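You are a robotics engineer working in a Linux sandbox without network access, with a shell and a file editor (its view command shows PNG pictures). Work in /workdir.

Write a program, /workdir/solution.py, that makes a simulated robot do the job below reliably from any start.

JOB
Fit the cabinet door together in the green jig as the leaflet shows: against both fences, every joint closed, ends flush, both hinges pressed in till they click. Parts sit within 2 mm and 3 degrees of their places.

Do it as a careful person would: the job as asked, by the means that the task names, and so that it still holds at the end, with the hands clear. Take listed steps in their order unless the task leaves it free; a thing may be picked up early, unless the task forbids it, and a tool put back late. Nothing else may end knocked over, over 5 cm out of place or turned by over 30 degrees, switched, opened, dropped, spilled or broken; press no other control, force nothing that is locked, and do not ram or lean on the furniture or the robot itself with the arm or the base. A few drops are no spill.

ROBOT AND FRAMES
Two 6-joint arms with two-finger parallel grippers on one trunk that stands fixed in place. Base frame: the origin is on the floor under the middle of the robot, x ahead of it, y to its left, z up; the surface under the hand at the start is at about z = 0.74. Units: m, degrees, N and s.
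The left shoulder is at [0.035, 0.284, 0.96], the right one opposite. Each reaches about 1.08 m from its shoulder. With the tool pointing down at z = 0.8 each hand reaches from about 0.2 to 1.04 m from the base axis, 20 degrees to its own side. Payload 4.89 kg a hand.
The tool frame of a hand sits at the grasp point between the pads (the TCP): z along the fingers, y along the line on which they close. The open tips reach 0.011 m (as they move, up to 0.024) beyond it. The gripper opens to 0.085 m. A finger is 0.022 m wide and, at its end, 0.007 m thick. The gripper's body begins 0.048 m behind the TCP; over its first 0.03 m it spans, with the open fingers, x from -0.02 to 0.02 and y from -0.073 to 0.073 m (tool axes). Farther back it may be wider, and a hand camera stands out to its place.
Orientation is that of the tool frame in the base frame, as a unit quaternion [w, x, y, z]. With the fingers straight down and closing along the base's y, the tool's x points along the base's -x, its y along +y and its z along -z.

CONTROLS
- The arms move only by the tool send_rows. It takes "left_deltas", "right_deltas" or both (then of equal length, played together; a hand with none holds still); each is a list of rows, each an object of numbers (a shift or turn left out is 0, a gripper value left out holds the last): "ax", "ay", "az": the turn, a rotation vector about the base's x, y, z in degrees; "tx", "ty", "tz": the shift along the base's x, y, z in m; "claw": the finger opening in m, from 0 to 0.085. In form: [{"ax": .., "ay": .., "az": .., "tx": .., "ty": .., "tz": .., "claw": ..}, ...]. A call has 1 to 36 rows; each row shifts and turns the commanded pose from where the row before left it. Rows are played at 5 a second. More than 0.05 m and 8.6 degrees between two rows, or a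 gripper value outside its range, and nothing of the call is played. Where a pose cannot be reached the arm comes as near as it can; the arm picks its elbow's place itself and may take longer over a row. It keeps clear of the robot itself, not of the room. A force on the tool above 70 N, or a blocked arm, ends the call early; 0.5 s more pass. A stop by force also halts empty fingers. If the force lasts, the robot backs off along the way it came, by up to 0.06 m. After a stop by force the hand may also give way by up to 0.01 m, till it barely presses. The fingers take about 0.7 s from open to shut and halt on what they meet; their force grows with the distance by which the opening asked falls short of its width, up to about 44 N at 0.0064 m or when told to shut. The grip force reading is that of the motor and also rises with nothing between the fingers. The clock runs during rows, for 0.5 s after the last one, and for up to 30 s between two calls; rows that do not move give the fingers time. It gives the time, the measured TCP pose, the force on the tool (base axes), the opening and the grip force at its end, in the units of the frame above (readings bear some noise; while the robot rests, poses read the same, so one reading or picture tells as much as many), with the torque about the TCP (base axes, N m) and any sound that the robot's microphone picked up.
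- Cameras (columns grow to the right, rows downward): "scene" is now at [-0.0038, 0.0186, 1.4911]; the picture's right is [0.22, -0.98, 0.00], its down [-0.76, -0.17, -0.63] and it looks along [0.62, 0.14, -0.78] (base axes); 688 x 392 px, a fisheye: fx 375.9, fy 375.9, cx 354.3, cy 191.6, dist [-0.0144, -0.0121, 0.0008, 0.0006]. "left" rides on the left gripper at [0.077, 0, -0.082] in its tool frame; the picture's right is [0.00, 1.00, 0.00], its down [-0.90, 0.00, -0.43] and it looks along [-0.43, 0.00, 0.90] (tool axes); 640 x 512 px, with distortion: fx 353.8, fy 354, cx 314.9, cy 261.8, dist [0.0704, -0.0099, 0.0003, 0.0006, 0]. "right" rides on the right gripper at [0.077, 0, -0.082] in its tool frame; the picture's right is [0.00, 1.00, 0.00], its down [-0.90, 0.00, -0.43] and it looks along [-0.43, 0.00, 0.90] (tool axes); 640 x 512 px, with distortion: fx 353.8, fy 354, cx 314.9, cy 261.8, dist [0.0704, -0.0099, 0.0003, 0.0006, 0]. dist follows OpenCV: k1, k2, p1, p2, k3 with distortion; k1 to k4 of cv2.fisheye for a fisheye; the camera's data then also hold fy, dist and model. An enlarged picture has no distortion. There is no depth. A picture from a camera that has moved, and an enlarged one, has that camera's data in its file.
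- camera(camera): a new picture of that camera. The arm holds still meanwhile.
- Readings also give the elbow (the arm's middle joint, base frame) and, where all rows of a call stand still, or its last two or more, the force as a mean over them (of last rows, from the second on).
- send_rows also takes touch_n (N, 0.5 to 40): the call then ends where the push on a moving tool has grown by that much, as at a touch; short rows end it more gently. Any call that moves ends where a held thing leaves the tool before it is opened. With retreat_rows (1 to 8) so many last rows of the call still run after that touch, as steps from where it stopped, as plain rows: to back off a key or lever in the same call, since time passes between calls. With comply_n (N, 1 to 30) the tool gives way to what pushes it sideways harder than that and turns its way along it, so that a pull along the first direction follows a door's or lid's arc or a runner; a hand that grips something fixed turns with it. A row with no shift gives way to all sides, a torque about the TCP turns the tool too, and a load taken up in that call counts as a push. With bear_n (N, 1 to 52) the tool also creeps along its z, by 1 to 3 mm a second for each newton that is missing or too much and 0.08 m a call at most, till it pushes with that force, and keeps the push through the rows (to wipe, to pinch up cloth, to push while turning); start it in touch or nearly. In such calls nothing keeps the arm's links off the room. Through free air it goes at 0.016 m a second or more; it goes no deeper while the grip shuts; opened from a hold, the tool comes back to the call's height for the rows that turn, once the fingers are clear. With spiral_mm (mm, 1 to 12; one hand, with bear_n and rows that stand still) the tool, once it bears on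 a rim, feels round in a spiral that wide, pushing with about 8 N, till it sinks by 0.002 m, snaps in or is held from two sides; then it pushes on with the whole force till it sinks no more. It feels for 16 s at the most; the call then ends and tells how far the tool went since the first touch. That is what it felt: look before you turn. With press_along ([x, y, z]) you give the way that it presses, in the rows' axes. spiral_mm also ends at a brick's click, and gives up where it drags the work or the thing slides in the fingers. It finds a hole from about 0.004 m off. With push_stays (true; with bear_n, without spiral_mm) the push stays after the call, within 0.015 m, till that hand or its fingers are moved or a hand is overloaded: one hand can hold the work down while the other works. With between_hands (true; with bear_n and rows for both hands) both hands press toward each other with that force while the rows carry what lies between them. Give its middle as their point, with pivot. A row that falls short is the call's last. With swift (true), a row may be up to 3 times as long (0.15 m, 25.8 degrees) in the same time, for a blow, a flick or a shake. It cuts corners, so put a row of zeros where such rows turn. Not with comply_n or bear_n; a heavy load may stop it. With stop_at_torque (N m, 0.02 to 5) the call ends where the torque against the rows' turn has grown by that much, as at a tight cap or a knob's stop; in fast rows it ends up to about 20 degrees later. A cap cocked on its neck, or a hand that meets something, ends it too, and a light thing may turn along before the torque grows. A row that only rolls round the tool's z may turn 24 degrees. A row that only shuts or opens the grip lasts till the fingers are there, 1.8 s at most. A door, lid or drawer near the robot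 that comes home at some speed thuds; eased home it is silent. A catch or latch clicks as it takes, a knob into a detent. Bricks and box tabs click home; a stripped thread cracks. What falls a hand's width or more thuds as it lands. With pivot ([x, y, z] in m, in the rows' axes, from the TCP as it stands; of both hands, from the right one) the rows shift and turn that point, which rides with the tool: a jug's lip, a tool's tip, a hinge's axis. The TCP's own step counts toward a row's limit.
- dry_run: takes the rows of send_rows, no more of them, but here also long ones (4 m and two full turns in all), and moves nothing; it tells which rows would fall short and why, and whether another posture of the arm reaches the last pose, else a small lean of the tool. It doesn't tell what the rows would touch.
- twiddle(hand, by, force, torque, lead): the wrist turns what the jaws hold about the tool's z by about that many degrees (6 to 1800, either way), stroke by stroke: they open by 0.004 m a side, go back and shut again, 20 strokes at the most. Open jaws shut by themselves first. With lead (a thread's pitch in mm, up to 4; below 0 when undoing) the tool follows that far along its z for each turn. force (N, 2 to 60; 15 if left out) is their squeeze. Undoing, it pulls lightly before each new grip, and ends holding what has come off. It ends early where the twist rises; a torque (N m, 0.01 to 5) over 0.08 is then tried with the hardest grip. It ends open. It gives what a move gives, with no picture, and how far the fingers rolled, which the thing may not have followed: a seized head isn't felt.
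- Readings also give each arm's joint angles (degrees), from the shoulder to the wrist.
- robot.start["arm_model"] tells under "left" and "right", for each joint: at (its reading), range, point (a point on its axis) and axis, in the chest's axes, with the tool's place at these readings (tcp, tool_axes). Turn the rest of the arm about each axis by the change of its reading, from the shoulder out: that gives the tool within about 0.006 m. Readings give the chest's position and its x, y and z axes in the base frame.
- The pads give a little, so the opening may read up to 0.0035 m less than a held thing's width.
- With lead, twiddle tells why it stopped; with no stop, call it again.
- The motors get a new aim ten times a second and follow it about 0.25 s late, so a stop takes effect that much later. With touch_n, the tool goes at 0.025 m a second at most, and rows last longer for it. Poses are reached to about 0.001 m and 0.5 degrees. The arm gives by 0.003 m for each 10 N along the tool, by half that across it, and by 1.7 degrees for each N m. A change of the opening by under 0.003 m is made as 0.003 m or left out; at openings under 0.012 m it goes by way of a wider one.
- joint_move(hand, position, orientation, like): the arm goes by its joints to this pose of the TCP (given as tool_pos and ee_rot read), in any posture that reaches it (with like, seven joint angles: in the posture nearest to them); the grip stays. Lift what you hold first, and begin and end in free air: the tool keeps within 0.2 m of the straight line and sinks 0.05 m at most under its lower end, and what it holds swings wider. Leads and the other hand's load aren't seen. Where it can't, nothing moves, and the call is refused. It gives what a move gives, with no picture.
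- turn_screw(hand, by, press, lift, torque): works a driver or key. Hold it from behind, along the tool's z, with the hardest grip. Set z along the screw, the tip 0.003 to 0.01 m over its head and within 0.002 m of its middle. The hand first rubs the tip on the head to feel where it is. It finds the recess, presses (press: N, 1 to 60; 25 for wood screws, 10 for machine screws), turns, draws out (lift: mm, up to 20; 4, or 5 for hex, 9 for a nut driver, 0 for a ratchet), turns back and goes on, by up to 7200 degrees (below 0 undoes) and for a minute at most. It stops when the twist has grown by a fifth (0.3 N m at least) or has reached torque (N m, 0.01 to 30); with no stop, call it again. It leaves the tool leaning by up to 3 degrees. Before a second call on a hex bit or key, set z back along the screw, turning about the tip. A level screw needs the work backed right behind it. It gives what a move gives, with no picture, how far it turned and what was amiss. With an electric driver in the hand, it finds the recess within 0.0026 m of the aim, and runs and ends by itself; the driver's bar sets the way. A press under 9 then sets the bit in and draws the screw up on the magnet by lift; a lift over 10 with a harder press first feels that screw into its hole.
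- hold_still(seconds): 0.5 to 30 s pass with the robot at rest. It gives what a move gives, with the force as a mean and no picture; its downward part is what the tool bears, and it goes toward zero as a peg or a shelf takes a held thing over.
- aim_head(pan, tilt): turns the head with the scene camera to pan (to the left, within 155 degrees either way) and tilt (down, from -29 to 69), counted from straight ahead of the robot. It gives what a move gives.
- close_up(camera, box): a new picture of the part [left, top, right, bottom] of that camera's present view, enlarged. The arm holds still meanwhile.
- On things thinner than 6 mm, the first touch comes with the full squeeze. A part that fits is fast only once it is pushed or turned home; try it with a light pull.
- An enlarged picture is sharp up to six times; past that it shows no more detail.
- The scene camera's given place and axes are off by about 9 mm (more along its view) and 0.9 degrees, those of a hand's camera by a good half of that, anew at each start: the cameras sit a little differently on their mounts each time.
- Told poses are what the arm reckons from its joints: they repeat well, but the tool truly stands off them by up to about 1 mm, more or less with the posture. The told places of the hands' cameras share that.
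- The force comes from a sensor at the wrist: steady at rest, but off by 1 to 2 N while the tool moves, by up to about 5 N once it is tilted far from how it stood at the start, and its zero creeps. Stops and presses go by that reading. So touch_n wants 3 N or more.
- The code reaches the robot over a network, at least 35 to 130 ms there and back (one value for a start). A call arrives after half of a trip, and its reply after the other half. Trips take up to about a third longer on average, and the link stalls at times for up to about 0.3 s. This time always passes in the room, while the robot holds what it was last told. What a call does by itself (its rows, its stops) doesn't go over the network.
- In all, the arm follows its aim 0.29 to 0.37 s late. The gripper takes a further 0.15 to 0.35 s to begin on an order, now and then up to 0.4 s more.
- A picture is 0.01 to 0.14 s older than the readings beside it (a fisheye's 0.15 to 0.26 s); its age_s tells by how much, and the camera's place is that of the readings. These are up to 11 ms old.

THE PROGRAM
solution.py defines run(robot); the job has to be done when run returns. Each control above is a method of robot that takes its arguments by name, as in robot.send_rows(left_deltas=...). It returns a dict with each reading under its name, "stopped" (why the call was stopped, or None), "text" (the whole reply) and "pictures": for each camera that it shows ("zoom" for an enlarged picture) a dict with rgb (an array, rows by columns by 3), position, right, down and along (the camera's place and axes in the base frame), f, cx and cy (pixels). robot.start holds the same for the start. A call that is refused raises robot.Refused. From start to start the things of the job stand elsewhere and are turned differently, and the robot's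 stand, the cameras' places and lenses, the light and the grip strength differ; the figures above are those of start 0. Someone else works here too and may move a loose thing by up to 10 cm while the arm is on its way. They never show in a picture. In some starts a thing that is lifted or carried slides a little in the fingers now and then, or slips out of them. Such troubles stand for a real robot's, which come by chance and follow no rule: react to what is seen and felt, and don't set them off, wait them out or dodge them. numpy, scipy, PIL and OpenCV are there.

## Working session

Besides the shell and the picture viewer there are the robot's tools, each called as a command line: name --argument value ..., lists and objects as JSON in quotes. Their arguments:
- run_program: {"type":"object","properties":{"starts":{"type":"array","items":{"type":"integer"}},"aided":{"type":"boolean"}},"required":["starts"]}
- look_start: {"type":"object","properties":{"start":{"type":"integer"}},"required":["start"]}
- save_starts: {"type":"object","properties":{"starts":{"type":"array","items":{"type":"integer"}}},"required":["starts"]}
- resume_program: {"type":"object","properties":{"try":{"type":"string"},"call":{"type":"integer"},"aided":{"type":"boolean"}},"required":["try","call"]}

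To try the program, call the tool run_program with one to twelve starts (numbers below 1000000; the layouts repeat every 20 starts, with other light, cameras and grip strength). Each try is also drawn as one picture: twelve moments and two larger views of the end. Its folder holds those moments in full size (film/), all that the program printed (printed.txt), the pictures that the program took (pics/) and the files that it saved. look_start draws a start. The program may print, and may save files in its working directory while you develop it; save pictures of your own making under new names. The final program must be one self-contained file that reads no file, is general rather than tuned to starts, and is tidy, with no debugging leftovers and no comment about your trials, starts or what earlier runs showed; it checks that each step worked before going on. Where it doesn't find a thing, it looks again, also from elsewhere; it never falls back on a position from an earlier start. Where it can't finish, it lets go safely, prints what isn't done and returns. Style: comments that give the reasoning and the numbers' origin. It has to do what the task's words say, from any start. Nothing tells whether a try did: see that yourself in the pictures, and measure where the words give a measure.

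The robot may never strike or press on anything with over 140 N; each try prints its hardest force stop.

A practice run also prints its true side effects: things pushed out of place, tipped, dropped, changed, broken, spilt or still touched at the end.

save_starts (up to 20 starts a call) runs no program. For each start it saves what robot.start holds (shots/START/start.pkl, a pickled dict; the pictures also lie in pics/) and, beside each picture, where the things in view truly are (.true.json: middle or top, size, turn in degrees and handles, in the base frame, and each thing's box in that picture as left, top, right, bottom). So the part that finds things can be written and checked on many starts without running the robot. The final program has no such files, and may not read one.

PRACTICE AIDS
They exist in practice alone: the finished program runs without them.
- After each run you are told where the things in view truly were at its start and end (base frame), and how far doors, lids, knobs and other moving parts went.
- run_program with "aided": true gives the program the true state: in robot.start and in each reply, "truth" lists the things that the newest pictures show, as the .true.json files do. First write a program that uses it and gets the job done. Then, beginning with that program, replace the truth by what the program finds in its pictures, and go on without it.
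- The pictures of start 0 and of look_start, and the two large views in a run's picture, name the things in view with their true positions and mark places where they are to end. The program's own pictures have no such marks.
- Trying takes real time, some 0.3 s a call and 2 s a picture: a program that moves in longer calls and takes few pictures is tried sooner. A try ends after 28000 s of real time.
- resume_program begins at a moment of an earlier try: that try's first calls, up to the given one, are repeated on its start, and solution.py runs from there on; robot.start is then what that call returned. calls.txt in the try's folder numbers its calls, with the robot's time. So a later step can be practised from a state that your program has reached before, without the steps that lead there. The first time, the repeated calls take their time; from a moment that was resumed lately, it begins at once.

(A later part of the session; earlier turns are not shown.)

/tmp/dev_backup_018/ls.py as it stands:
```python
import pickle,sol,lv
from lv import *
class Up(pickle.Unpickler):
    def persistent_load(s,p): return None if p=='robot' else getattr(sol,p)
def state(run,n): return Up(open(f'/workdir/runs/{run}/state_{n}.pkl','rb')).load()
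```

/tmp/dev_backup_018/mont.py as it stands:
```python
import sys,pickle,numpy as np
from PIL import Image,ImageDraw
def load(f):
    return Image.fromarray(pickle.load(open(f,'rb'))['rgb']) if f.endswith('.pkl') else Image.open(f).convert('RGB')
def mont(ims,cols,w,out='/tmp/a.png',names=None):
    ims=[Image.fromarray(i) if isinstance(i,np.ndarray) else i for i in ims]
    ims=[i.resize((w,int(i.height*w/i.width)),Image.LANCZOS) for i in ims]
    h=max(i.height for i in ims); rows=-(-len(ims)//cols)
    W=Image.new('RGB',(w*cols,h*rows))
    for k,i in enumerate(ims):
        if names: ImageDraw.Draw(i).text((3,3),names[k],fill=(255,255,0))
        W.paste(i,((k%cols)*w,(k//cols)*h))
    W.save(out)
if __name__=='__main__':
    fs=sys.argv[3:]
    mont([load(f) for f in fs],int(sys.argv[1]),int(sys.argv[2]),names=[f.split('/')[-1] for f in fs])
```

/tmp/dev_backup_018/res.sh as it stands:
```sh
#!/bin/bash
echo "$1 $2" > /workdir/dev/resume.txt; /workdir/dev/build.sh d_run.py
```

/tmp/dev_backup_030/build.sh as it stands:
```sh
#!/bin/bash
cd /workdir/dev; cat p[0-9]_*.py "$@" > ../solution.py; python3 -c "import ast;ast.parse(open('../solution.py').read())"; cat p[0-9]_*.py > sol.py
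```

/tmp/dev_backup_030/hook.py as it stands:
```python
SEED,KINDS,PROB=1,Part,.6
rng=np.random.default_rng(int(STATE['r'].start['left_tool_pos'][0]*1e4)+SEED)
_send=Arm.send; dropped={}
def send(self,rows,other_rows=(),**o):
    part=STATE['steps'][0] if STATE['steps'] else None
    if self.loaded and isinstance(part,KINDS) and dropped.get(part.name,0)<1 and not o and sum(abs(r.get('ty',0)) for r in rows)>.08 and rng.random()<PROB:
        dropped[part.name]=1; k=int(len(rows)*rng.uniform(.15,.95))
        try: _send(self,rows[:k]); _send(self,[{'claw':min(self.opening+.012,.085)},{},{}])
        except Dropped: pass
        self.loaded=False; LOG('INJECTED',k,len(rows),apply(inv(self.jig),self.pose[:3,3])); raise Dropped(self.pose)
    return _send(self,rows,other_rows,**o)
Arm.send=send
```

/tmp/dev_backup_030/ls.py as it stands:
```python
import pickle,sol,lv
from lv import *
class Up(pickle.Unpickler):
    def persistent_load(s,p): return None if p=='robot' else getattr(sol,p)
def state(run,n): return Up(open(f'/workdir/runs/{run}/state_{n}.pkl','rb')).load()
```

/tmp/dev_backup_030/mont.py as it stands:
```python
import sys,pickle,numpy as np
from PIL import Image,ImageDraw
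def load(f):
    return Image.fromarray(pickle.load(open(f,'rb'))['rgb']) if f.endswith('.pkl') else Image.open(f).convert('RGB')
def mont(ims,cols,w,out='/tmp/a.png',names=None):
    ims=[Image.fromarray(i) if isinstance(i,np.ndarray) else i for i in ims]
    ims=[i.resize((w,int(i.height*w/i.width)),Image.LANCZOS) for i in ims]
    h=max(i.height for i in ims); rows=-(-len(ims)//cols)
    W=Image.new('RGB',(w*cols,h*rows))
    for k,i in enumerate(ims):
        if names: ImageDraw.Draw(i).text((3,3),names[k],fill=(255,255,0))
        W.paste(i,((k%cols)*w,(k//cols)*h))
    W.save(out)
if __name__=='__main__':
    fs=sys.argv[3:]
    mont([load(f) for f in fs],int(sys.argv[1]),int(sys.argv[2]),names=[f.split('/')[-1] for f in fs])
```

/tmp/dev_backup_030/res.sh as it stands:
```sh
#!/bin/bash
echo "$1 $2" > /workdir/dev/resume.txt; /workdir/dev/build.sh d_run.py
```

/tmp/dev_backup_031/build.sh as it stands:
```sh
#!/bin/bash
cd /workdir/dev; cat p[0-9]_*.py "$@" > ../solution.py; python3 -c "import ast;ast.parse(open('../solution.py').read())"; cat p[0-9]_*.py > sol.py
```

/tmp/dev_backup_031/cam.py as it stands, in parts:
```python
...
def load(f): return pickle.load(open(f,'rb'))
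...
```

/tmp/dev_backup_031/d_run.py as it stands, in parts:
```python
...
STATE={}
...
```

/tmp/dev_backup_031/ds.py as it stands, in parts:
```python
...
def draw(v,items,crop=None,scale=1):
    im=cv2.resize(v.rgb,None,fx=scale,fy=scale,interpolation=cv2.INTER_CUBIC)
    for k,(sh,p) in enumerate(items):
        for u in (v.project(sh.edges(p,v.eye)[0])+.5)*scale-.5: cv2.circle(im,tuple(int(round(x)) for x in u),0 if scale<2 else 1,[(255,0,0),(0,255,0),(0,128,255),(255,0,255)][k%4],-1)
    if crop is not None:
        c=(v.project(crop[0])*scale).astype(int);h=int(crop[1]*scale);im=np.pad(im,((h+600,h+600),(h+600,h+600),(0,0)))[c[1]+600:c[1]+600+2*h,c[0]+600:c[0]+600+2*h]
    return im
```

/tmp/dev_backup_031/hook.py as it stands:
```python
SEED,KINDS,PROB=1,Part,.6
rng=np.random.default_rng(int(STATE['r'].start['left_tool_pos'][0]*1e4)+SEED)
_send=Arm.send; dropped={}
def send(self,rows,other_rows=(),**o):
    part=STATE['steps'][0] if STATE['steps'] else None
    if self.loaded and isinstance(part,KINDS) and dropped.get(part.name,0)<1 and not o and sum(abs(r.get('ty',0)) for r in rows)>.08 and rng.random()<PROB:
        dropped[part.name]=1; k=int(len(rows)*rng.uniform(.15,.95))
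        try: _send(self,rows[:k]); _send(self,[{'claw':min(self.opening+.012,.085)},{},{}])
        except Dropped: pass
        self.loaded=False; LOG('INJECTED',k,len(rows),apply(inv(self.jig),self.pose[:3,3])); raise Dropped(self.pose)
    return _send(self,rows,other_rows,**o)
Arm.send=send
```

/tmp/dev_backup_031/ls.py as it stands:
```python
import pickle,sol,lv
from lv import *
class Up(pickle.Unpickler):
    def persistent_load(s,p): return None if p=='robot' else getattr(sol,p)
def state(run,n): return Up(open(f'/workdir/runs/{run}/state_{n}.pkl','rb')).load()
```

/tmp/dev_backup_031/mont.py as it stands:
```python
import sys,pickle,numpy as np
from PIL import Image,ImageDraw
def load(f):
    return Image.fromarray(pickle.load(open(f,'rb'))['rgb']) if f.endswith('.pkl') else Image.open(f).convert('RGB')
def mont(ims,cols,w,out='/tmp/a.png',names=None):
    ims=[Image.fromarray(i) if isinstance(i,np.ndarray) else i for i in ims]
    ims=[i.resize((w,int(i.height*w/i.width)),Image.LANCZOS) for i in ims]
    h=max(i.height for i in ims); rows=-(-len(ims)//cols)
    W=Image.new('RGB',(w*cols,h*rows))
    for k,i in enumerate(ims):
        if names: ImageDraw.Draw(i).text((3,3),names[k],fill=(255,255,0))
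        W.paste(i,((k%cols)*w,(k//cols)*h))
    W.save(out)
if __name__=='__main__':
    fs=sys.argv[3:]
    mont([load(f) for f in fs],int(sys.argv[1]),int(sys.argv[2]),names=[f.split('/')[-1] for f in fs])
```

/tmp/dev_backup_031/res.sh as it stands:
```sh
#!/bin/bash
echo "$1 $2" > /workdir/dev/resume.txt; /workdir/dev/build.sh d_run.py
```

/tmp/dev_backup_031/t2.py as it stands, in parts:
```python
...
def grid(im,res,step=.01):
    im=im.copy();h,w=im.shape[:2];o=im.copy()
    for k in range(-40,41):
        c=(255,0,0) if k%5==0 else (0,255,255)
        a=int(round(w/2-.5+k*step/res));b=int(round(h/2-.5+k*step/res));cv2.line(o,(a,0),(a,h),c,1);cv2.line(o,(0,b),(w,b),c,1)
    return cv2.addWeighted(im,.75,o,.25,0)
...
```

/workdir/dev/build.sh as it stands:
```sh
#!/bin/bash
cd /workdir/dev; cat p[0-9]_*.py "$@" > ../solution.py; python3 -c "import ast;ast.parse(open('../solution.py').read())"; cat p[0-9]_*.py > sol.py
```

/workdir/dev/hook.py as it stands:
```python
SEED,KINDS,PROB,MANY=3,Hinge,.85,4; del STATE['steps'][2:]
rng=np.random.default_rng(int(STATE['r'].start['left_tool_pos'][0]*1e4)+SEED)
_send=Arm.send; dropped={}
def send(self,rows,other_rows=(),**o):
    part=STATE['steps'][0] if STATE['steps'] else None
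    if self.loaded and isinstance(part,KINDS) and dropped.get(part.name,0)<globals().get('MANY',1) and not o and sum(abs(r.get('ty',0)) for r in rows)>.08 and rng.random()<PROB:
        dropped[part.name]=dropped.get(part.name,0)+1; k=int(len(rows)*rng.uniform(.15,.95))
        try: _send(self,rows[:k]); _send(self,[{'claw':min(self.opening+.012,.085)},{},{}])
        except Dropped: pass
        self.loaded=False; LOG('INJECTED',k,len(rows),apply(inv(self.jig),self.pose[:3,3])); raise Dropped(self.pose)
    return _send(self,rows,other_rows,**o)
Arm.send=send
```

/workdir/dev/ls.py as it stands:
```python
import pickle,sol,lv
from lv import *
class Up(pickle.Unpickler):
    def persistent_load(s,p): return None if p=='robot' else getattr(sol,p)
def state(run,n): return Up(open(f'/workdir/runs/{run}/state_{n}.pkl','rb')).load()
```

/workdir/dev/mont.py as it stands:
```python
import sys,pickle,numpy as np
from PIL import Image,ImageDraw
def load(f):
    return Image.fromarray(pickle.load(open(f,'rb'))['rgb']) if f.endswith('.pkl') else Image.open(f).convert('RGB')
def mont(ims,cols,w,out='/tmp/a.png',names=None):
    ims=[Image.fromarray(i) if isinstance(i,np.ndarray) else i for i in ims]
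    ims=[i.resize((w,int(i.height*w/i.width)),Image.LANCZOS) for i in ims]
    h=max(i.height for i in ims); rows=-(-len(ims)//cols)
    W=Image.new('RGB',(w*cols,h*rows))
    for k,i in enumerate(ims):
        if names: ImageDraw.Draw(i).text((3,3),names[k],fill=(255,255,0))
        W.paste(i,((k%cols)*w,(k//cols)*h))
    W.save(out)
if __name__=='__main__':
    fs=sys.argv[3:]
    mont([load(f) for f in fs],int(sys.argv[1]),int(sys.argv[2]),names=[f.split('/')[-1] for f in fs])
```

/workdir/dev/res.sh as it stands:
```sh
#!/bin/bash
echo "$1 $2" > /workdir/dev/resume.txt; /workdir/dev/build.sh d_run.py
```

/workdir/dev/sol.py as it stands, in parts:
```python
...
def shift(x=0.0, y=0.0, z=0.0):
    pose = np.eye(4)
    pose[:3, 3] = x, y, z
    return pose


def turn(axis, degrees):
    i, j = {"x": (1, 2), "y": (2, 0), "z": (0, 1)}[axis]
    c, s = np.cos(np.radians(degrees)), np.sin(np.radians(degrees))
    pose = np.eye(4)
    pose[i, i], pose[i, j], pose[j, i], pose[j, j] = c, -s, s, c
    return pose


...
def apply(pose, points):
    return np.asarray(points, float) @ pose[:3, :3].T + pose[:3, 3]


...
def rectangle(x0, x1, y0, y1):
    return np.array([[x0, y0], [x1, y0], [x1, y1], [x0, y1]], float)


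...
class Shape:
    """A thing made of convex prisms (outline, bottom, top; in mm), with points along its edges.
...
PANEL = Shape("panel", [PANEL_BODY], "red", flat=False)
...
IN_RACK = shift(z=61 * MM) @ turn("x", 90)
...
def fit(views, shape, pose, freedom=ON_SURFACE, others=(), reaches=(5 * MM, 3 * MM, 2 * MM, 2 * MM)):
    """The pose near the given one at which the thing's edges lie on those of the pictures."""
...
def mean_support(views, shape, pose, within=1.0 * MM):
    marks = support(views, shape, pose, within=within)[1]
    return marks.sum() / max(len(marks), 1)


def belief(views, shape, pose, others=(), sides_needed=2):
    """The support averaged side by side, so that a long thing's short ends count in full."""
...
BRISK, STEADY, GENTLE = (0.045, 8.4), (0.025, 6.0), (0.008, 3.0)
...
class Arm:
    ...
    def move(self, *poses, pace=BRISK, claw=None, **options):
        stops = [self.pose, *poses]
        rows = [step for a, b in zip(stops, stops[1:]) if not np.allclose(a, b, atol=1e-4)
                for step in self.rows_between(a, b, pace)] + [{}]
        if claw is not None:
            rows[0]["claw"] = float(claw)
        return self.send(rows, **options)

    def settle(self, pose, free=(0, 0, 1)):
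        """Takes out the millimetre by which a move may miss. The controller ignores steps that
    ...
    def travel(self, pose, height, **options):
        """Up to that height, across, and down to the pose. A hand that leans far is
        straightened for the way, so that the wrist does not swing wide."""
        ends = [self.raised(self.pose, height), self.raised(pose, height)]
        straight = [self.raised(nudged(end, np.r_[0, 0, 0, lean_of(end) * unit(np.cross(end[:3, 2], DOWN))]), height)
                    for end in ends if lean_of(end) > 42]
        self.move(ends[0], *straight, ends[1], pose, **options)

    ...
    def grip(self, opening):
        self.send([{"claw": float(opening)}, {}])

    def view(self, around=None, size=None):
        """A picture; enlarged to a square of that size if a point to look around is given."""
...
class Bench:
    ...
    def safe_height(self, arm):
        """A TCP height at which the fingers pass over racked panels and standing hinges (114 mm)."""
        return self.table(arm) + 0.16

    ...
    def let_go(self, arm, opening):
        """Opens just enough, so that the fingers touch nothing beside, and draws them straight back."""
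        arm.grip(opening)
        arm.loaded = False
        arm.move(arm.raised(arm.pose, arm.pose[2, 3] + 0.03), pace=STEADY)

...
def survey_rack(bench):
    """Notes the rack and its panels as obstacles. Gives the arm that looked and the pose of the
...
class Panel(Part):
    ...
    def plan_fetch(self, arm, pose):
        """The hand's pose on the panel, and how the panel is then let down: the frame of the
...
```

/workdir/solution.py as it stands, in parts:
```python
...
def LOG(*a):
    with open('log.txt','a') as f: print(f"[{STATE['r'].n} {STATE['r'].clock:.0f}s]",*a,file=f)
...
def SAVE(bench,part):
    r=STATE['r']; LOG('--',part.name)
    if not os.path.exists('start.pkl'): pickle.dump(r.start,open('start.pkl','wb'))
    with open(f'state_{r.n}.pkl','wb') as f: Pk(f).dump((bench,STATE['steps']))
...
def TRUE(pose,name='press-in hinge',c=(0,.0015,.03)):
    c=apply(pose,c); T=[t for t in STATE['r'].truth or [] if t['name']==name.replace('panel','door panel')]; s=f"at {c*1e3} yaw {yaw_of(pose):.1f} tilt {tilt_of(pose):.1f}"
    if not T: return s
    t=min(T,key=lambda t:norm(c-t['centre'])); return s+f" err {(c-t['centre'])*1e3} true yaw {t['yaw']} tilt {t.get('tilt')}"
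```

```bash
cd /workdir/dev; rm -f hook.py; cat > final.sh <<'EOF'
#!/bin/bash
# builds the final, stripped solution.py
cd /workdir/dev; cat p[0-9]_*.py | grep -v -E '^\s*(LOG|SAVE)\(' | python3 -c "
import sys,re
s=sys.stdin.read(); s=re.sub(r'\n{4,}','\n\n\n',s).rstrip()+'\n'; open('../solution.py','w').write(s)"
python3 lint.py
EOF
cat > lint.py <<'EOF'
import ast,re,builtins,symtable
s=open('/workdir/solution.py').read(); t=ast.parse(s)
print(len(s.splitlines()),'lines;', 'debug words:',re.findall(r'LOG|SAVE|TRUE|open\(',s))
for i,l in enumerate(s.splitlines(),1):
    if len(l)>120: print('LONG',i,len(l),l.strip()[:70])
top=symtable.symtable(s,'s','exec'); G={x.get_name() for x in top.get_symbols() if x.is_assigned() or x.is_imported()}
def walk(tb):
    for x in tb.get_symbols():
        if x.is_global() and x.get_name() not in G and not hasattr(builtins,x.get_name()): print('UNDEFINED',x.get_name(),tb.get_name())
    for c in tb.get_children(): walk(c)
walk(top)
for f in ast.walk(t):
    if isinstance(f,ast.FunctionDef):
        st={n.id for n in ast.walk(f) if isinstance(n,ast.Name) and isinstance(n.ctx,ast.Store)}|{a.arg for a in f.args.args}
        ld={n.id for n in ast.walk(f) if isinstance(n,ast.Name) and isinstance(n.ctx,ast.Load)}
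        if st-ld-{'_'}: print('UNUSED',f.name,st-ld-{'_'})
names=G|{f.name for f in ast.walk(t) if isinstance(f,ast.FunctionDef)}|{n.attr for n in ast.walk(t) if isinstance(n,ast.Attribute) and isinstance(n.ctx,ast.Store)}
used={n.id for n in ast.walk(t) if isinstance(n,ast.Name) and isinstance(n.ctx,ast.Load)}|{n.attr for n in ast.walk(t) if isinstance(n,ast.Attribute) and isinstance(n.ctx,ast.Load)}
print('never used:',names-used)
EOF
chmod +x final.sh; ./final.sh
```

```text
2083 lines; debug words: []
LONG 486 125 if possible(pose) and all(apart(pose, other) > 4 * cell or norm(turn_b
LONG 580 123 poses += [view.pose @ nudged(np.eye(4), np.r_[place.ravel(), np.degree
LONG 941 124 return min((thing.distance(place, points).min() for thing, place in se
LONG 962 122 if self.working.side * (point - self.left.jig[:3, 3])[1] > -0.15 and n
LONG 1103 122 arm.travel(shift(z=0.03) @ source, self.clear_level(arm, [arm.pose, so
LONG 1279 128 sightings = self.detect(arm, [overview, view], self.family, rough[:3, 
LONG 1555 127 around, at_jig = bench.obstacles(arm, pose), [(TABLE, arm.jig), (BOARD
LONG 1563 153 cost = lean_of(tool) + abs(lean) + 5 * abs(roll) + 1000 * abs(along) +
LONG 1566 124 if not (arm.reaches(tool) and arm.reaches(shift(z=0.035) @ tool) and c
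LONG 1915 122 by_arm += itertools.islice((grasp for grasp in options if self.workabl
UNUSED __init__ {'self'}
UNUSED sample {'self'}
UNUSED table {'self'}
UNUSED let_go {'self'}
UNUSED workable {'self'}
UNUSED __init__ {'self'}
never used: {'run'}
```

run_program --starts '[21,25,27,28,30,35]'

```text
start 21: the program ran to its end; ended at 790 s after 457 calls; force stops 0; side effects: none; picture: runs/036_start21/film.png
truly, at the start (base frame, m): bored stile middle [0.723, 0.341, 0.749], turned 0.0 degrees; plain stile middle [0.742, 0.44, 0.749], turned 3.0 degrees; end rail middle [0.667, -0.258, 0.749], turned -85.0 degrees; middle rail middle [0.639, -0.156, 0.749], turned -77.0 degrees; end rail middle [0.63, -0.348, 0.749], turned 98.0 degrees; door panel middle [0.809, -0.261, 0.801], turned 0.0 degrees; door panel middle [0.866, -0.221, 0.801], turned 0.0 degrees; press-in hinge middle [0.609, 0.588, 0.749], turned 150.0 degrees; press-in hinge middle [0.786, 0.638, 0.749], turned 143.0 degrees; hinge holder middle [0.725, 0.526, 0.751], turned 2.0 degrees
truly, at the end (base frame, m): bored stile middle [0.812, 0.1, 0.761], turned -90.0 degrees; plain stile middle [0.638, 0.1, 0.761], turned -90.0 degrees; end rail middle [0.724, 0.24, 0.761], turned -90.0 degrees; middle rail middle [0.725, 0.1, 0.761], turned -90.0 degrees; end rail middle [0.725, -0.041, 0.761], turned 90.0 degrees; door panel middle [0.724, 0.169, 0.761], turned -90.0 degrees; door panel middle [0.725, 0.03, 0.761], turned -90.0 degrees; press-in hinge middle [0.819, 0.0, 0.802], turned -90.0 degrees; press-in hinge middle [0.819, 0.2, 0.802], turned -90.0 degrees; hinge holder middle [0.725, 0.526, 0.751], turned 2.0 degrees; panel holder middle [0.837, -0.241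, 0.757], turned -55.0 degrees
The door is together.

start 25: the program ran to its end; ended at 817 s after 440 calls; force stops 0; side effects: none; picture: runs/036_start25/film.png
truly, at the start (base frame, m): bored stile middle [0.73, 0.292, 0.749], turned -2.0 degrees; plain stile middle [0.795, 0.402, 0.749], turned 1.0 degrees; end rail middle [0.61, -0.273, 0.749], turned -90.0 degrees; middle rail middle [0.618, -0.179, 0.749], turned 72.0 degrees; end rail middle [0.62, -0.445, 0.749], turned -102.0 degrees; door panel middle [0.763, -0.223, 0.801], turned -90.0 degrees; door panel middle [0.822, -0.26, 0.801], turned -90.0 degrees; press-in hinge middle [0.73, 0.549, 0.749], turned -3.0 degrees; press-in hinge middle [0.847, 0.532, 0.749], turned 34.0 degrees; panel holder middle [0.793, -0.242, 0.757], turned -122.0 degrees; leaflet middle [0.999, -0.048, 0.873], turned -89.0 degrees; hinge holder middle [0.728, 0.477, 0.751], turned -1.0 degrees
truly, at the end (base frame, m): bored stile middle [0.812, 0.05, 0.761], turned -90.0 degrees; plain stile middle [0.638, 0.05, 0.761], turned -90.0 degrees; end rail middle [0.725, 0.19, 0.761], turned -90.0 degrees; middle rail middle [0.725, 0.05, 0.761], turned 90.0 degrees; end rail middle [0.725, -0.09, 0.761], turned 90.0 degrees; door panel middle [0.724, 0.12, 0.761], turned -90.0 degrees; door panel middle [0.725, -0.021, 0.761], turned -90.0 degrees; press-in hinge middle [0.819, -0.05, 0.802], turned -90.0 degrees; press-in hinge middle [0.819, 0.15, 0.802], turned -90.0 degrees; hinge holder middle [0.728, 0.477, 0.751], turned -1.0 degrees; panel holder middle [0.793, -0.242, 0.757], turned -122.0 degrees
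The door is together.

start 27: the program ran to its end; ended at 822 s after 470 calls; force stops 0; side effects: none; picture: runs/036_start27/film.png
truly, at the start (base frame, m): bored stile middle [0.714, 0.293, 0.749], turned -1.0 degrees; plain stile middle [0.824, 0.396, 0.749], turned 7.0 degrees; end rail middle [0.622, -0.307, 0.749], turned -89.0 degrees; middle rail middle [0.613, -0.224, 0.749], turned -75.0 degrees; end rail middle [0.705, -0.465, 0.749], turned -92.0 degrees; door panel middle [0.796, -0.279, 0.801], turned 0.0 degrees; door panel middle [0.861, -0.255, 0.801], turned 0.0 degrees; press-in hinge middle [0.78, 0.638, 0.749], turned -150.0 degrees; press-in hinge middle [0.883, 0.569, 0.749], turned 45.0 degrees; panel holder middle [0.829, -0.267, 0.757], turned -69.0 degrees; hinge holder middle [0.769, 0.525, 0.751], turned -10.0 degrees
truly, at the end (base frame, m): bored stile middle [0.812, 0.049, 0.761], turned -90.0 degrees; plain stile middle [0.638, 0.05, 0.761], turned -90.0 degrees; end rail middle [0.725, 0.19, 0.761], turned -90.0 degrees; middle rail middle [0.725, 0.05, 0.761], turned -90.0 degrees; end rail middle [0.725, -0.09, 0.761], turned 90.0 degrees; door panel middle [0.724, 0.12, 0.761], turned -90.0 degrees; door panel middle [0.724, -0.021, 0.761], turned -90.0 degrees; press-in hinge middle [0.819, 0.149, 0.802], turned -90.0 degrees; press-in hinge middle [0.819, -0.051, 0.802], turned -90.0 degrees; hinge holder middle [0.769, 0.525, 0.751], turned -10.0 degrees; panel holder middle [0.829, -0.267, 0.757], turned -69.0 degrees
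The door is together.

start 28: the program ran to its end; ended at 931 s after 497 calls; force stops 0; side effects: none; picture: runs/036_start28/film.png
truly, at the start (base frame, m): bored stile middle [0.84, 0.359, 0.749], turned 175.0 degrees; plain stile middle [0.818, 0.451, 0.749], turned 2.0 degrees; end rail middle [0.676, -0.3, 0.749], turned 3.0 degrees; middle rail middle [0.753, -0.149, 0.749], turned -92.0 degrees; end rail middle [0.909, -0.347, 0.749], turned 88.0 degrees; door panel middle [0.919, -0.233, 0.801], turned -90.0 degrees; door panel middle [0.975, -0.191, 0.801], turned -90.0 degrees; press-in hinge middle [0.679, 0.582, 0.759], turned 26.0 degrees; press-in hinge middle [0.895, 0.648, 0.749], turned 137.0 degrees; hinge holder middle [0.788, 0.535, 0.751], turned -3.0 degrees
truly, at the end (base frame, m): 
first end rail: a part slipped out of the fingers
The door is together.

start 30: the program ran to its end; ended at 854 s after 454 calls; force stops 0; side effects: none; picture: runs/036_start30/film.png
truly, at the start (base frame, m): bored stile middle [0.742, 0.381, 0.749], turned -2.0 degrees; plain stile middle [0.802, 0.49, 0.749], turned -173.0 degrees; end rail middle [0.964, -0.189, 0.749], turned 137.0 degrees; middle rail middle [0.626, -0.202, 0.749], turned 156.0 degrees; end rail middle [0.636, -0.374, 0.749], turned 55.0 degrees; door panel middle [0.769, -0.124, 0.801], turned 90.0 degrees; door panel middle [0.839, -0.118, 0.801], turned 90.0 degrees; press-in hinge middle [0.618, 0.696, 0.749], turned -137.0 degrees; press-in hinge middle [0.76, 0.616, 0.759], turned -40.0 degrees; hinge holder middle [0.743, 0.585, 0.751], turned 0.0 degrees
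truly, at the end (base frame, m): bored stile middle [0.812, 0.15, 0.761], turned -90.0 degrees; plain stile middle [0.638, 0.15, 0.761], turned -90.0 degrees; end rail middle [0.725, 0.01, 0.761], turned 90.0 degrees; middle rail middle [0.725, 0.15, 0.761], turned -90.0 degrees; end rail middle [0.725, 0.29, 0.761], turned -90.0 degrees; door panel middle [0.725, 0.22, 0.761], turned -90.0 degrees; door panel middle [0.724, 0.08, 0.761], turned -90.0 degrees; press-in hinge middle [0.819, 0.25, 0.802], turned -90.0 degrees; press-in hinge middle [0.819, 0.05, 0.802], turned -90.0 degrees; hinge holder middle [0.743, 0.585, 0.751], turned 0.0 degrees; panel holder middle [0.804, -0.122, 0.757], turned -85.0 degrees
middle rail: the middle rail is no longer where it was
The door is together.

start 35: the program ran to its end; ended at 1172 s after 612 calls; force stops 0; side effects: none; picture: runs/036_start35/film.png
truly, at the start (base frame, m): bored stile middle [0.649, 0.285, 0.749], turned -2.0 degrees; plain stile middle [0.646, 0.392, 0.749], turned 5.0 degrees; end rail middle [0.568, -0.275, 0.749], turned -81.0 degrees; middle rail middle [0.571, -0.187, 0.749], turned -94.0 degrees; end rail middle [0.606, -0.422, 0.749], turned 160.0 degrees; door panel middle [0.728, -0.276, 0.801], turned 0.0 degrees; door panel middle [0.796, -0.26, 0.801], turned 0.0 degrees; press-in hinge middle [0.593, 0.516, 0.759], turned 7.0 degrees; press-in hinge middle [0.72, 0.555, 0.749], turned -73.0 degrees; hinge holder middle [0.67, 0.48, 0.751], turned 0.0 degrees; panel holder middle [0.762, -0.268, 0.757], turned -77.0 degrees
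truly, at the end (base frame, m): bored stile middle [0.762, 0.05, 0.761], turned -90.0 degrees; plain stile middle [0.645, 0.397, 0.749], turned 3.0 degrees; end rail middle [0.675, 0.184, 0.761], turned -91.0 degrees; middle rail middle [0.571, -0.187, 0.749], turned -94.0 degrees; end rail middle [0.606, -0.422, 0.749], turned 160.0 degrees; door panel middle [0.65, 0.275, 0.804], turned -91.0 degrees; door panel middle [0.661, 0.061, 0.759], turned -90.0 degrees; press-in hinge middle [0.593, 0.516, 0.759], turned 7.0 degrees; press-in hinge middle [0.72, 0.555, 0.749], turned -73.0 degrees; hinge holder middle [0.67, 0.48, 0.751], turned 0.0 degrees; panel holder middle [0.654, 0.319, 0.768], turned -1.0 degrees
first panel: a part slipped out of the fingers
Stopping because the first panel could not be fitted. Not fitted: first panel, middle rail, second panel, second end rail, plain stile, first hinge, second hinge.
```

View /workdir/runs/036_start35/film.png

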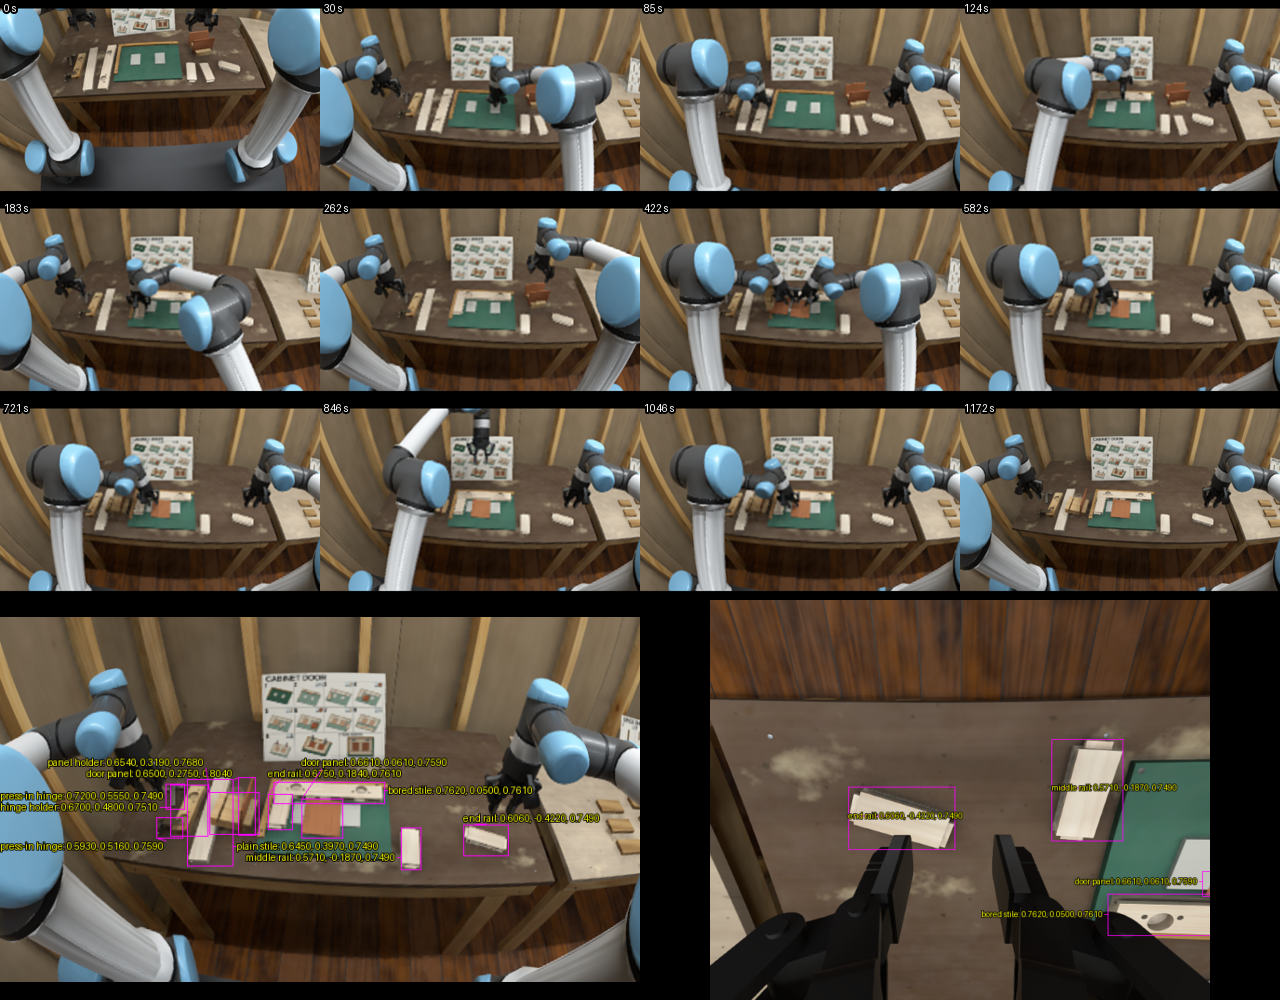

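```bash
cd /workdir/runs/036_start35; ls; ls pics | grep png | tr '\n' ' ' | cut -c1-1800; sed -n '100,215p' calls.txt | cut -c1-100 | awk '{printf "%s | ",$0}' | cut -c1-3500
```

```text
calls.txt
film
film.png
pics
printed.txt
solution.py
000_left.png 000_right.png 000_scene.png 002_scene.png 006_right.png 008_right.png 011_right.png 013_right.png 015_right.png 018_right.png 021_right.png 023_right.png 031_left.png 034_left.png 036_left.png 039_left.png 041_left.png 044_left.png 046_left.png 048_left.png 056_left.png 058_left.png 061_left.png 078_left.png 096_left.png 101_right.png 103_zoom.png 106_right.png 108_zoom.png 110_right.png 125_zoom.png 143_zoom.png 147_right.png 149_zoom.png 152_right.png 161_right.png 163_right.png 165_right.png 167_right.png 171_left.png 174_right.png 176_right.png 179_right.png 181_right.png 196_zoom.png 198_right.png 200_right.png 202_right.png 204_right.png 206_right.png 209_right.png 212_left.png 214_left.png 216_left.png 220_right.png 222_right.png 225_left.png 227_left.png 229_left.png 232_left.png 246_zoom.png 248_left.png 250_left.png 252_left.png 275_left.png 277_left.png 279_left.png 302_left.png 304_left.png 306_left.png 329_left.png 331_left.png 333_left.png 355_left.png 357_left.png 359_left.png 382_left.png 384_left.png 386_left.png 406_left.png 408_left.png 410_left.png 430_left.png 432_left.png 434_left.png 454_left.png 456_left.png 459_left.png 478_left.png 481_left.png 483_left.png 503_left.png 505_left.png 507_left.png 527_left.png 529_left.png 531_left.png 551_left.png 553_left.png 555_left.png 574_left.png 576_left.png 579_left.png 598_left.png 600_left.png 602_left.png 622_left.png 624_left.png 626_left.png 646_left.png 648_left.png 650_left.png 
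100 175.0 s send_rows | 101 175.2 s close_up | 102 178.2 s send_rows | 103 179.9 s send_rows | 104 181.3 s send_rows | 105 182.8 s send_rows | 106 184.4 s send_rows | 107 185.4 s send_rows | 108 186.5 s send_rows | 109 188.3 s send_rows | 110 190.9 s send_rows | 111 192.9 s send_rows | 112 195.4 s send_rows | 113 197.1 s send_rows | 114 201.5 s send_rows | 115 204.4 s send_rows | 116 204.6 s close_up | 117 207.4 s send_rows | 118 210.1 s send_rows | 119 211.7 s send_rows | 120 211.9 s camera | 121 213.9 s send_rows | 122 214.1 s close_up | 123 218.0 s send_rows | 124 218.2 s camera | 125 220.7 s send_rows | 126 222.2 s send_rows | 127 223.6 s send_rows | 128 225.5 s send_rows | 129 227.7 s send_rows | 130 231.1 s send_rows | 131 233.4 s send_rows | 132 233.5 s camera | 133 236.5 s send_rows | 134 236.7 s camera | 135 239.5 s send_rows | 136 239.7 s camera | 137 243.1 s send_rows | 138 243.3 s camera | 139 246.8 s send_rows | 140 250.3 s send_rows | 141 250.4 s camera | 142 254.2 s send_rows | 143 256.5 s send_rows | 144 256.6 s camera | 145 259.2 s send_rows | 146 259.4 s camera | 147 262.2 s send_rows | 148 262.4 s camera | 149 266.0 s send_rows | 150 266.1 s camera | 151 268.7 s send_rows | 152 270.1 s send_rows | 153 271.6 s send_rows | 154 273.4 s send_rows | 155 275.6 s send_rows | 156 282.1 s send_rows | 157 283.2 s send_rows | 158 284.9 s send_rows | 159 291.3 s send_rows | 160 293.0 s send_rows | 161 295.8 s send_rows | 162 297.6 s send_rows | 163 297.8 s close_up | 164 299.9 s send_rows | 165 300.0 s camera | 166 302.4 s send_rows | 167 302.6 s camera | 168 306.1 s send_rows | 169 306.2 s camera | 170 310.1 s send_rows | 171 310.2 s camera | 172 312.9 s send_rows | 173 313.0 s camera | 174 316.9 s send_rows | 175 317.1 s camera | 176 322.5 s send_rows | 177 326.0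 s send_rows | 178 326.1 s camera | 179 328.7 s send_rows | 180 328.9 s camera | 181 331.8 s send_rows | 182 331.9 s camera | 183 335.3 s send_rows | 184 337.5 s send_rows | 185 337.7 s camera | 186 340.1 s send_rows | 187 340.2 s camera | 188 343.4 s send_rows | 189 345.7 s send_rows | 190 345.9 s camera | 191 348.5 s send_rows | 192 348.6 s camera | 193 351.6 s send_rows | 194 351.7 s camera | 195 355.6 s send_rows | 196 355.7 s camera | 197 358.3 s send_rows | 198 359.8 s send_rows | 199 361.2 s send_rows | 200 363.0 s send_rows | 201 365.2 s send_rows | 202 369.5 s send_rows | 203 370.8 s send_rows | 204 372.4 s send_rows | 205 378.6 s send_rows | 206 380.3 s send_rows | 207 383.3 s send_rows | 208 385.3 s send_rows | 209 385.5 s close_up | 210 387.6 s send_rows | 211 387.7 s camera | 212 390.3 s send_rows | 213 390.4 s camera | 214 393.3 s send_rows | 215 393.5 s camera | 
```

```bash
cd /workdir/dev; P=../runs/036_start35/pics; python3 mont.py 5 384 $P/147_right.png $P/149_zoom.png $P/152_right.png $P/161_right.png $P/163_right.png $P/165_right.png $P/171_left.png $P/174_right.png $P/176_right.png $P/181_right.png $P/196_zoom.png $P/198_right.png $P/204_right.png $P/212_left.png $P/225_left.png $P/229_left.png $P/232_left.png $P/246_zoom.png $P/275_left.png $P/406_left.png; ls ../runs/036_start35/film
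```

```text
00_0s.png
01_30s.png
02_85s.png
03_124s.png
04_183s.png
05_262s.png
06_422s.png
07_582s.png
08_721s.png
09_846s.png
10_1046s.png
11_1172s.png
```

View /tmp/a.png

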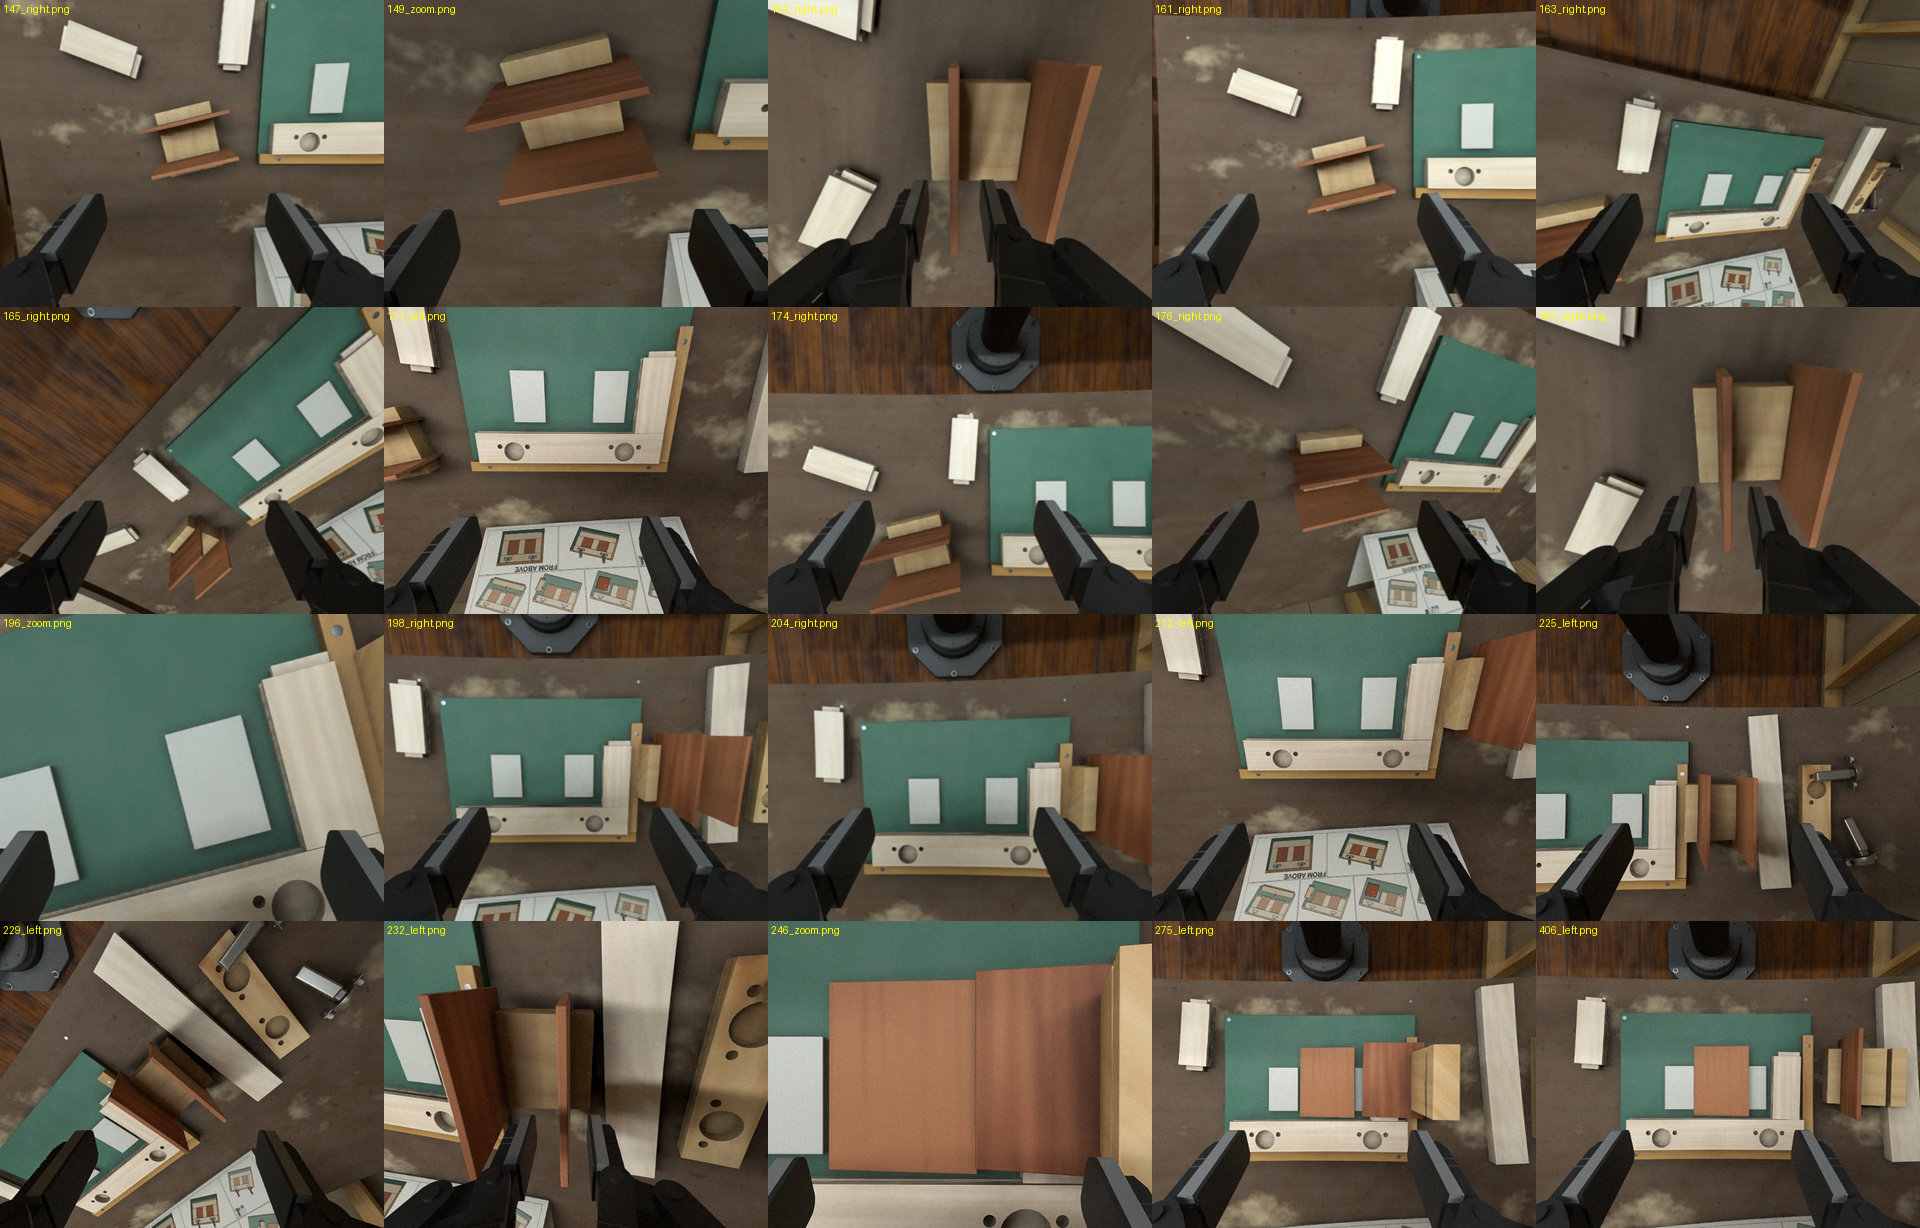

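```bash
cd /workdir/dev; grep -m1 -e "-- first panel" ../runs/032_start13/log.txt; cat > hook.py <<'EOF'
bench=STATE['bench']; part=STATE['steps'][0]; r=STATE['r']
def weigh(arm):
    o=r.hold_still(seconds=0.5); arm.readings.update(o); return arm.force
for tilt,off in ((0,0),(2,0),(-2,0),(0,.003),(4,0),(-4,0),(7,0)):
    arm,pose=survey_rack(bench)
    tool,hold=part.plan_fetch(arm,pose@shift(z=off)@turn('x',tilt))
    arm.travel(tool@shift(z=-.035),bench.safe_height(arm),claw=.03); arm.move(tool,pace=GENTLE); arm.settle(tool)
    f00=arm.force; f0=weigh(arm); arm.grip(0.); f1=arm.force
    arm.move(shift(z=.012)@arm.pose,pace=GENTLE); f2=weigh(arm)
    arm.move(shift(z=.01)@arm.pose,pace=GENTLE); f30=arm.force; f3=weigh(arm); arm.view()
    LOG('TILT',tilt,off,pose[:3,3],f00,f0,'grip',f1,'12mm',f2-f0,'22mm',f30-f00,f3-f0)
    arm.move(shift(z=-.022)@arm.pose,pace=GENTLE); bench.let_go(arm,.03)
del STATE['steps'][:]; STATE['steps'].append(bench.fitted[-1])
EOF
./res.sh 032_start13 $(grep -m1 -e "-- first panel" ../runs/032_start13/log.txt | sed 's/\[//; s/ .*//'); cat resume.txt
```

```text
[127 211s] -- first panel
032_start13 127
```

resume_program --try "032_start13" --call 127 --aided true

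```text
start 13: the program ran to its end; ended at 414 s after 134 calls; force stops 0; side effects: none; picture: runs/037_start13/film.png
truly, at the start (base frame, m): bored stile middle [0.778, 0.209, 0.749], turned -6.0 degrees; plain stile middle [0.798, 0.304, 0.749], turned 2.0 degrees; end rail middle [0.683, -0.402, 0.749], turned -102.0 degrees; middle rail middle [0.689, -0.292, 0.749], turned -101.0 degrees; end rail middle [0.777, -0.529, 0.749], turned 67.0 degrees; door panel middle [0.847, -0.369, 0.801], turned -90.0 degrees; door panel middle [0.911, -0.397, 0.801], turned -90.0 degrees; press-in hinge middle [0.72, 0.467, 0.749], turned 125.0 degrees; press-in hinge middle [0.867, 0.518, 0.749], turned 40.0 degrees; panel holder middle [0.879, -0.383, 0.757], turned -114.0 degrees
truly, at the end (base frame, m): bored stile middle [0.862, -0.05, 0.761], turned -90.0 degrees; plain stile middle [0.798, 0.304, 0.749], turned 2.0 degrees; end rail middle [0.775, 0.09, 0.761], turned -90.0 degrees; middle rail middle [0.689, -0.292, 0.749], turned -101.0 degrees; end rail middle [0.777, -0.529, 0.749], turned 67.0 degrees; door panel middle [0.852, -0.373, 0.801], turned -101.0 degrees; door panel middle [0.919, -0.398, 0.801], turned -23.0 degrees; press-in hinge middle [0.72, 0.467, 0.749], turned 125.0 degrees; hinge holder middle [0.791, 0.423, 0.751], turned 24.0 degrees
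```

```bash
cd /workdir/dev; R=$(ls -d ../runs/* | tail -1); echo $R; grep -e TILT -e KEY -e STOP $R/log.txt | tr -s ' '
```

```text
../runs/037_start13
[142 234s] TILT 0 0 [ 0.85 -0.37 0.8 ] [-0.6 0.9 0.6] [-0.4 0.8 0.6] grip [-0.4 0.6 0.7] 12mm [ 0. -1.2 -0.8] 22mm [ 0.3 -0.8 -1.4] [ 0.1 -0.7 -1.4]
[160 260s] TILT 2 0 [ 0.85 -0.37 0.8 ] [ 0.1 -0.2 0.6] [ 0.1 -0.2 0.6] grip [ 0.1 -0.4 0.7] 12mm [-0.5 0.3 -1.3] 22mm [-0.5 0.8 -1.5] [-0.5 0.9 -1.9]
[179 288s] TILT -2 0 [ 0.85 -0.37 0.8 ] [0.2 0. 0.2] [0.2 0. 0.2] grip [-0.3 0.6 0.4] 12mm [-1.4 0. -0.6] 22mm [-0.5 0.4 -0.9] [-0.6 0.5 -0.9]
[196 314s] TILT 0 0.003 [ 0.91 -0.4 0.8 ] [-0.7 0.5 0.9] [-0.9 0.7 0.7] grip [-1.2 1. 0.9] 12mm [ 0.6 -0.3 -1.1] 22mm [ 0.4 -0.1 -1.6] [ 0.5 -0.4 -1.4]
[215 342s] TILT 4 0 [ 0.85 -0.37 0.8 ] [-0.2 0.6 0.6] [-0.3 0.6 0.8] grip [-0.6 0.5 1.1] 12mm [ 0.5 -0.2 -1.5] 22mm [-0.2 0. -1.5] [-0.1 -0.1 -2. ]
[233 370s] TILT -4 0 [ 0.85 -0.37 0.8 ] [-0.3 0.4 0.9] [0. 0.4 0.7] grip [0.3 0.6 0.6] 12mm [-0.5 0. -3.7] 22mm [ 0.2 -0.6 -3.5] [-0.2 -0.4 -3.4]
[252 398s] TILT 7 0 [ 0.91 -0.4 0.8 ] [-0.2 0.2 0.2] [-0.3 0.2 0.3] grip [-0.2 -0.4 1.3] 12mm [ 0.1 0.3 -3. ] 22mm [ 0.3 -0.1 -3. ] [ 0.4 -0.1 -3. ]
```

```bash
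cd /workdir/dev; cat > t12.py <<'EOF'
from ls import *
run='037_start13'; bench,steps=state('032_start13',127); arm=bench.right
V=sorted(pickle.load(open(f'/workdir/runs/{run}/views.pkl','rb'))); sol.LOG=lambda *a:None
SLOT=Shape("slot",[(rectangle(-50,50,-25,25),0,34)],"pale",spacing=2); ims=[]
for k in range(7):
    a,b,v=[load(run,n) for n in V[3*k:3*k+3]]
    bench.overviews=lambda *x:[(arm,apply(bench.left.jig,[.12,-.32,0]),a)]; bench.look=lambda *x,**k:b
    _,pose=survey_rack(bench)
    foot=pose@inv(IN_RACK); out=[]; items=[]
    for lift in (0,.022):
        p=fit([v],SLOT,shift(z=lift)@foot,others=[(PANEL,shift(z=.022)@pose)]); items.append((SLOT,p))
        out.append((round(belief([v],SLOT,p,[(PANEL,shift(z=.022)@pose)]),2),round(mean_support([v],SLOT,p),2),((p-foot)[:2,3]*1e3).round()))
    print(k,*[(float(a),float(b),c) for a,b,c in out]); ims.append(draw(v,items))
grid(ims,4,480)
EOF
python3 t12.py
```

```text
0 (0.52, 0.46, array([ 3., -1.])) (0.17, 0.08, array([-1., -4.]))
1 (0.49, 0.48, array([ 1., -1.])) (0.5, 0.48, array([ 3., -5.]))
2 (0.57, 0.48, array([ 3., -1.])) (0.22, 0.13, array([ 0., -4.]))
3 (0.42, 0.45, array([ 4., -2.])) (0.46, 0.47, array([-0., -4.]))
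4 (0.38, 0.42, array([-0., -1.])) (0.41, 0.42, array([ 2., -7.]))
5 (0.55, 0.49, array([ 2., -1.])) (0.57, 0.49, array([ 2., -5.]))
6 (0.83, 0.47, array([ 0., -2.])) (0.4, 0.41, array([-1., -2.]))
```

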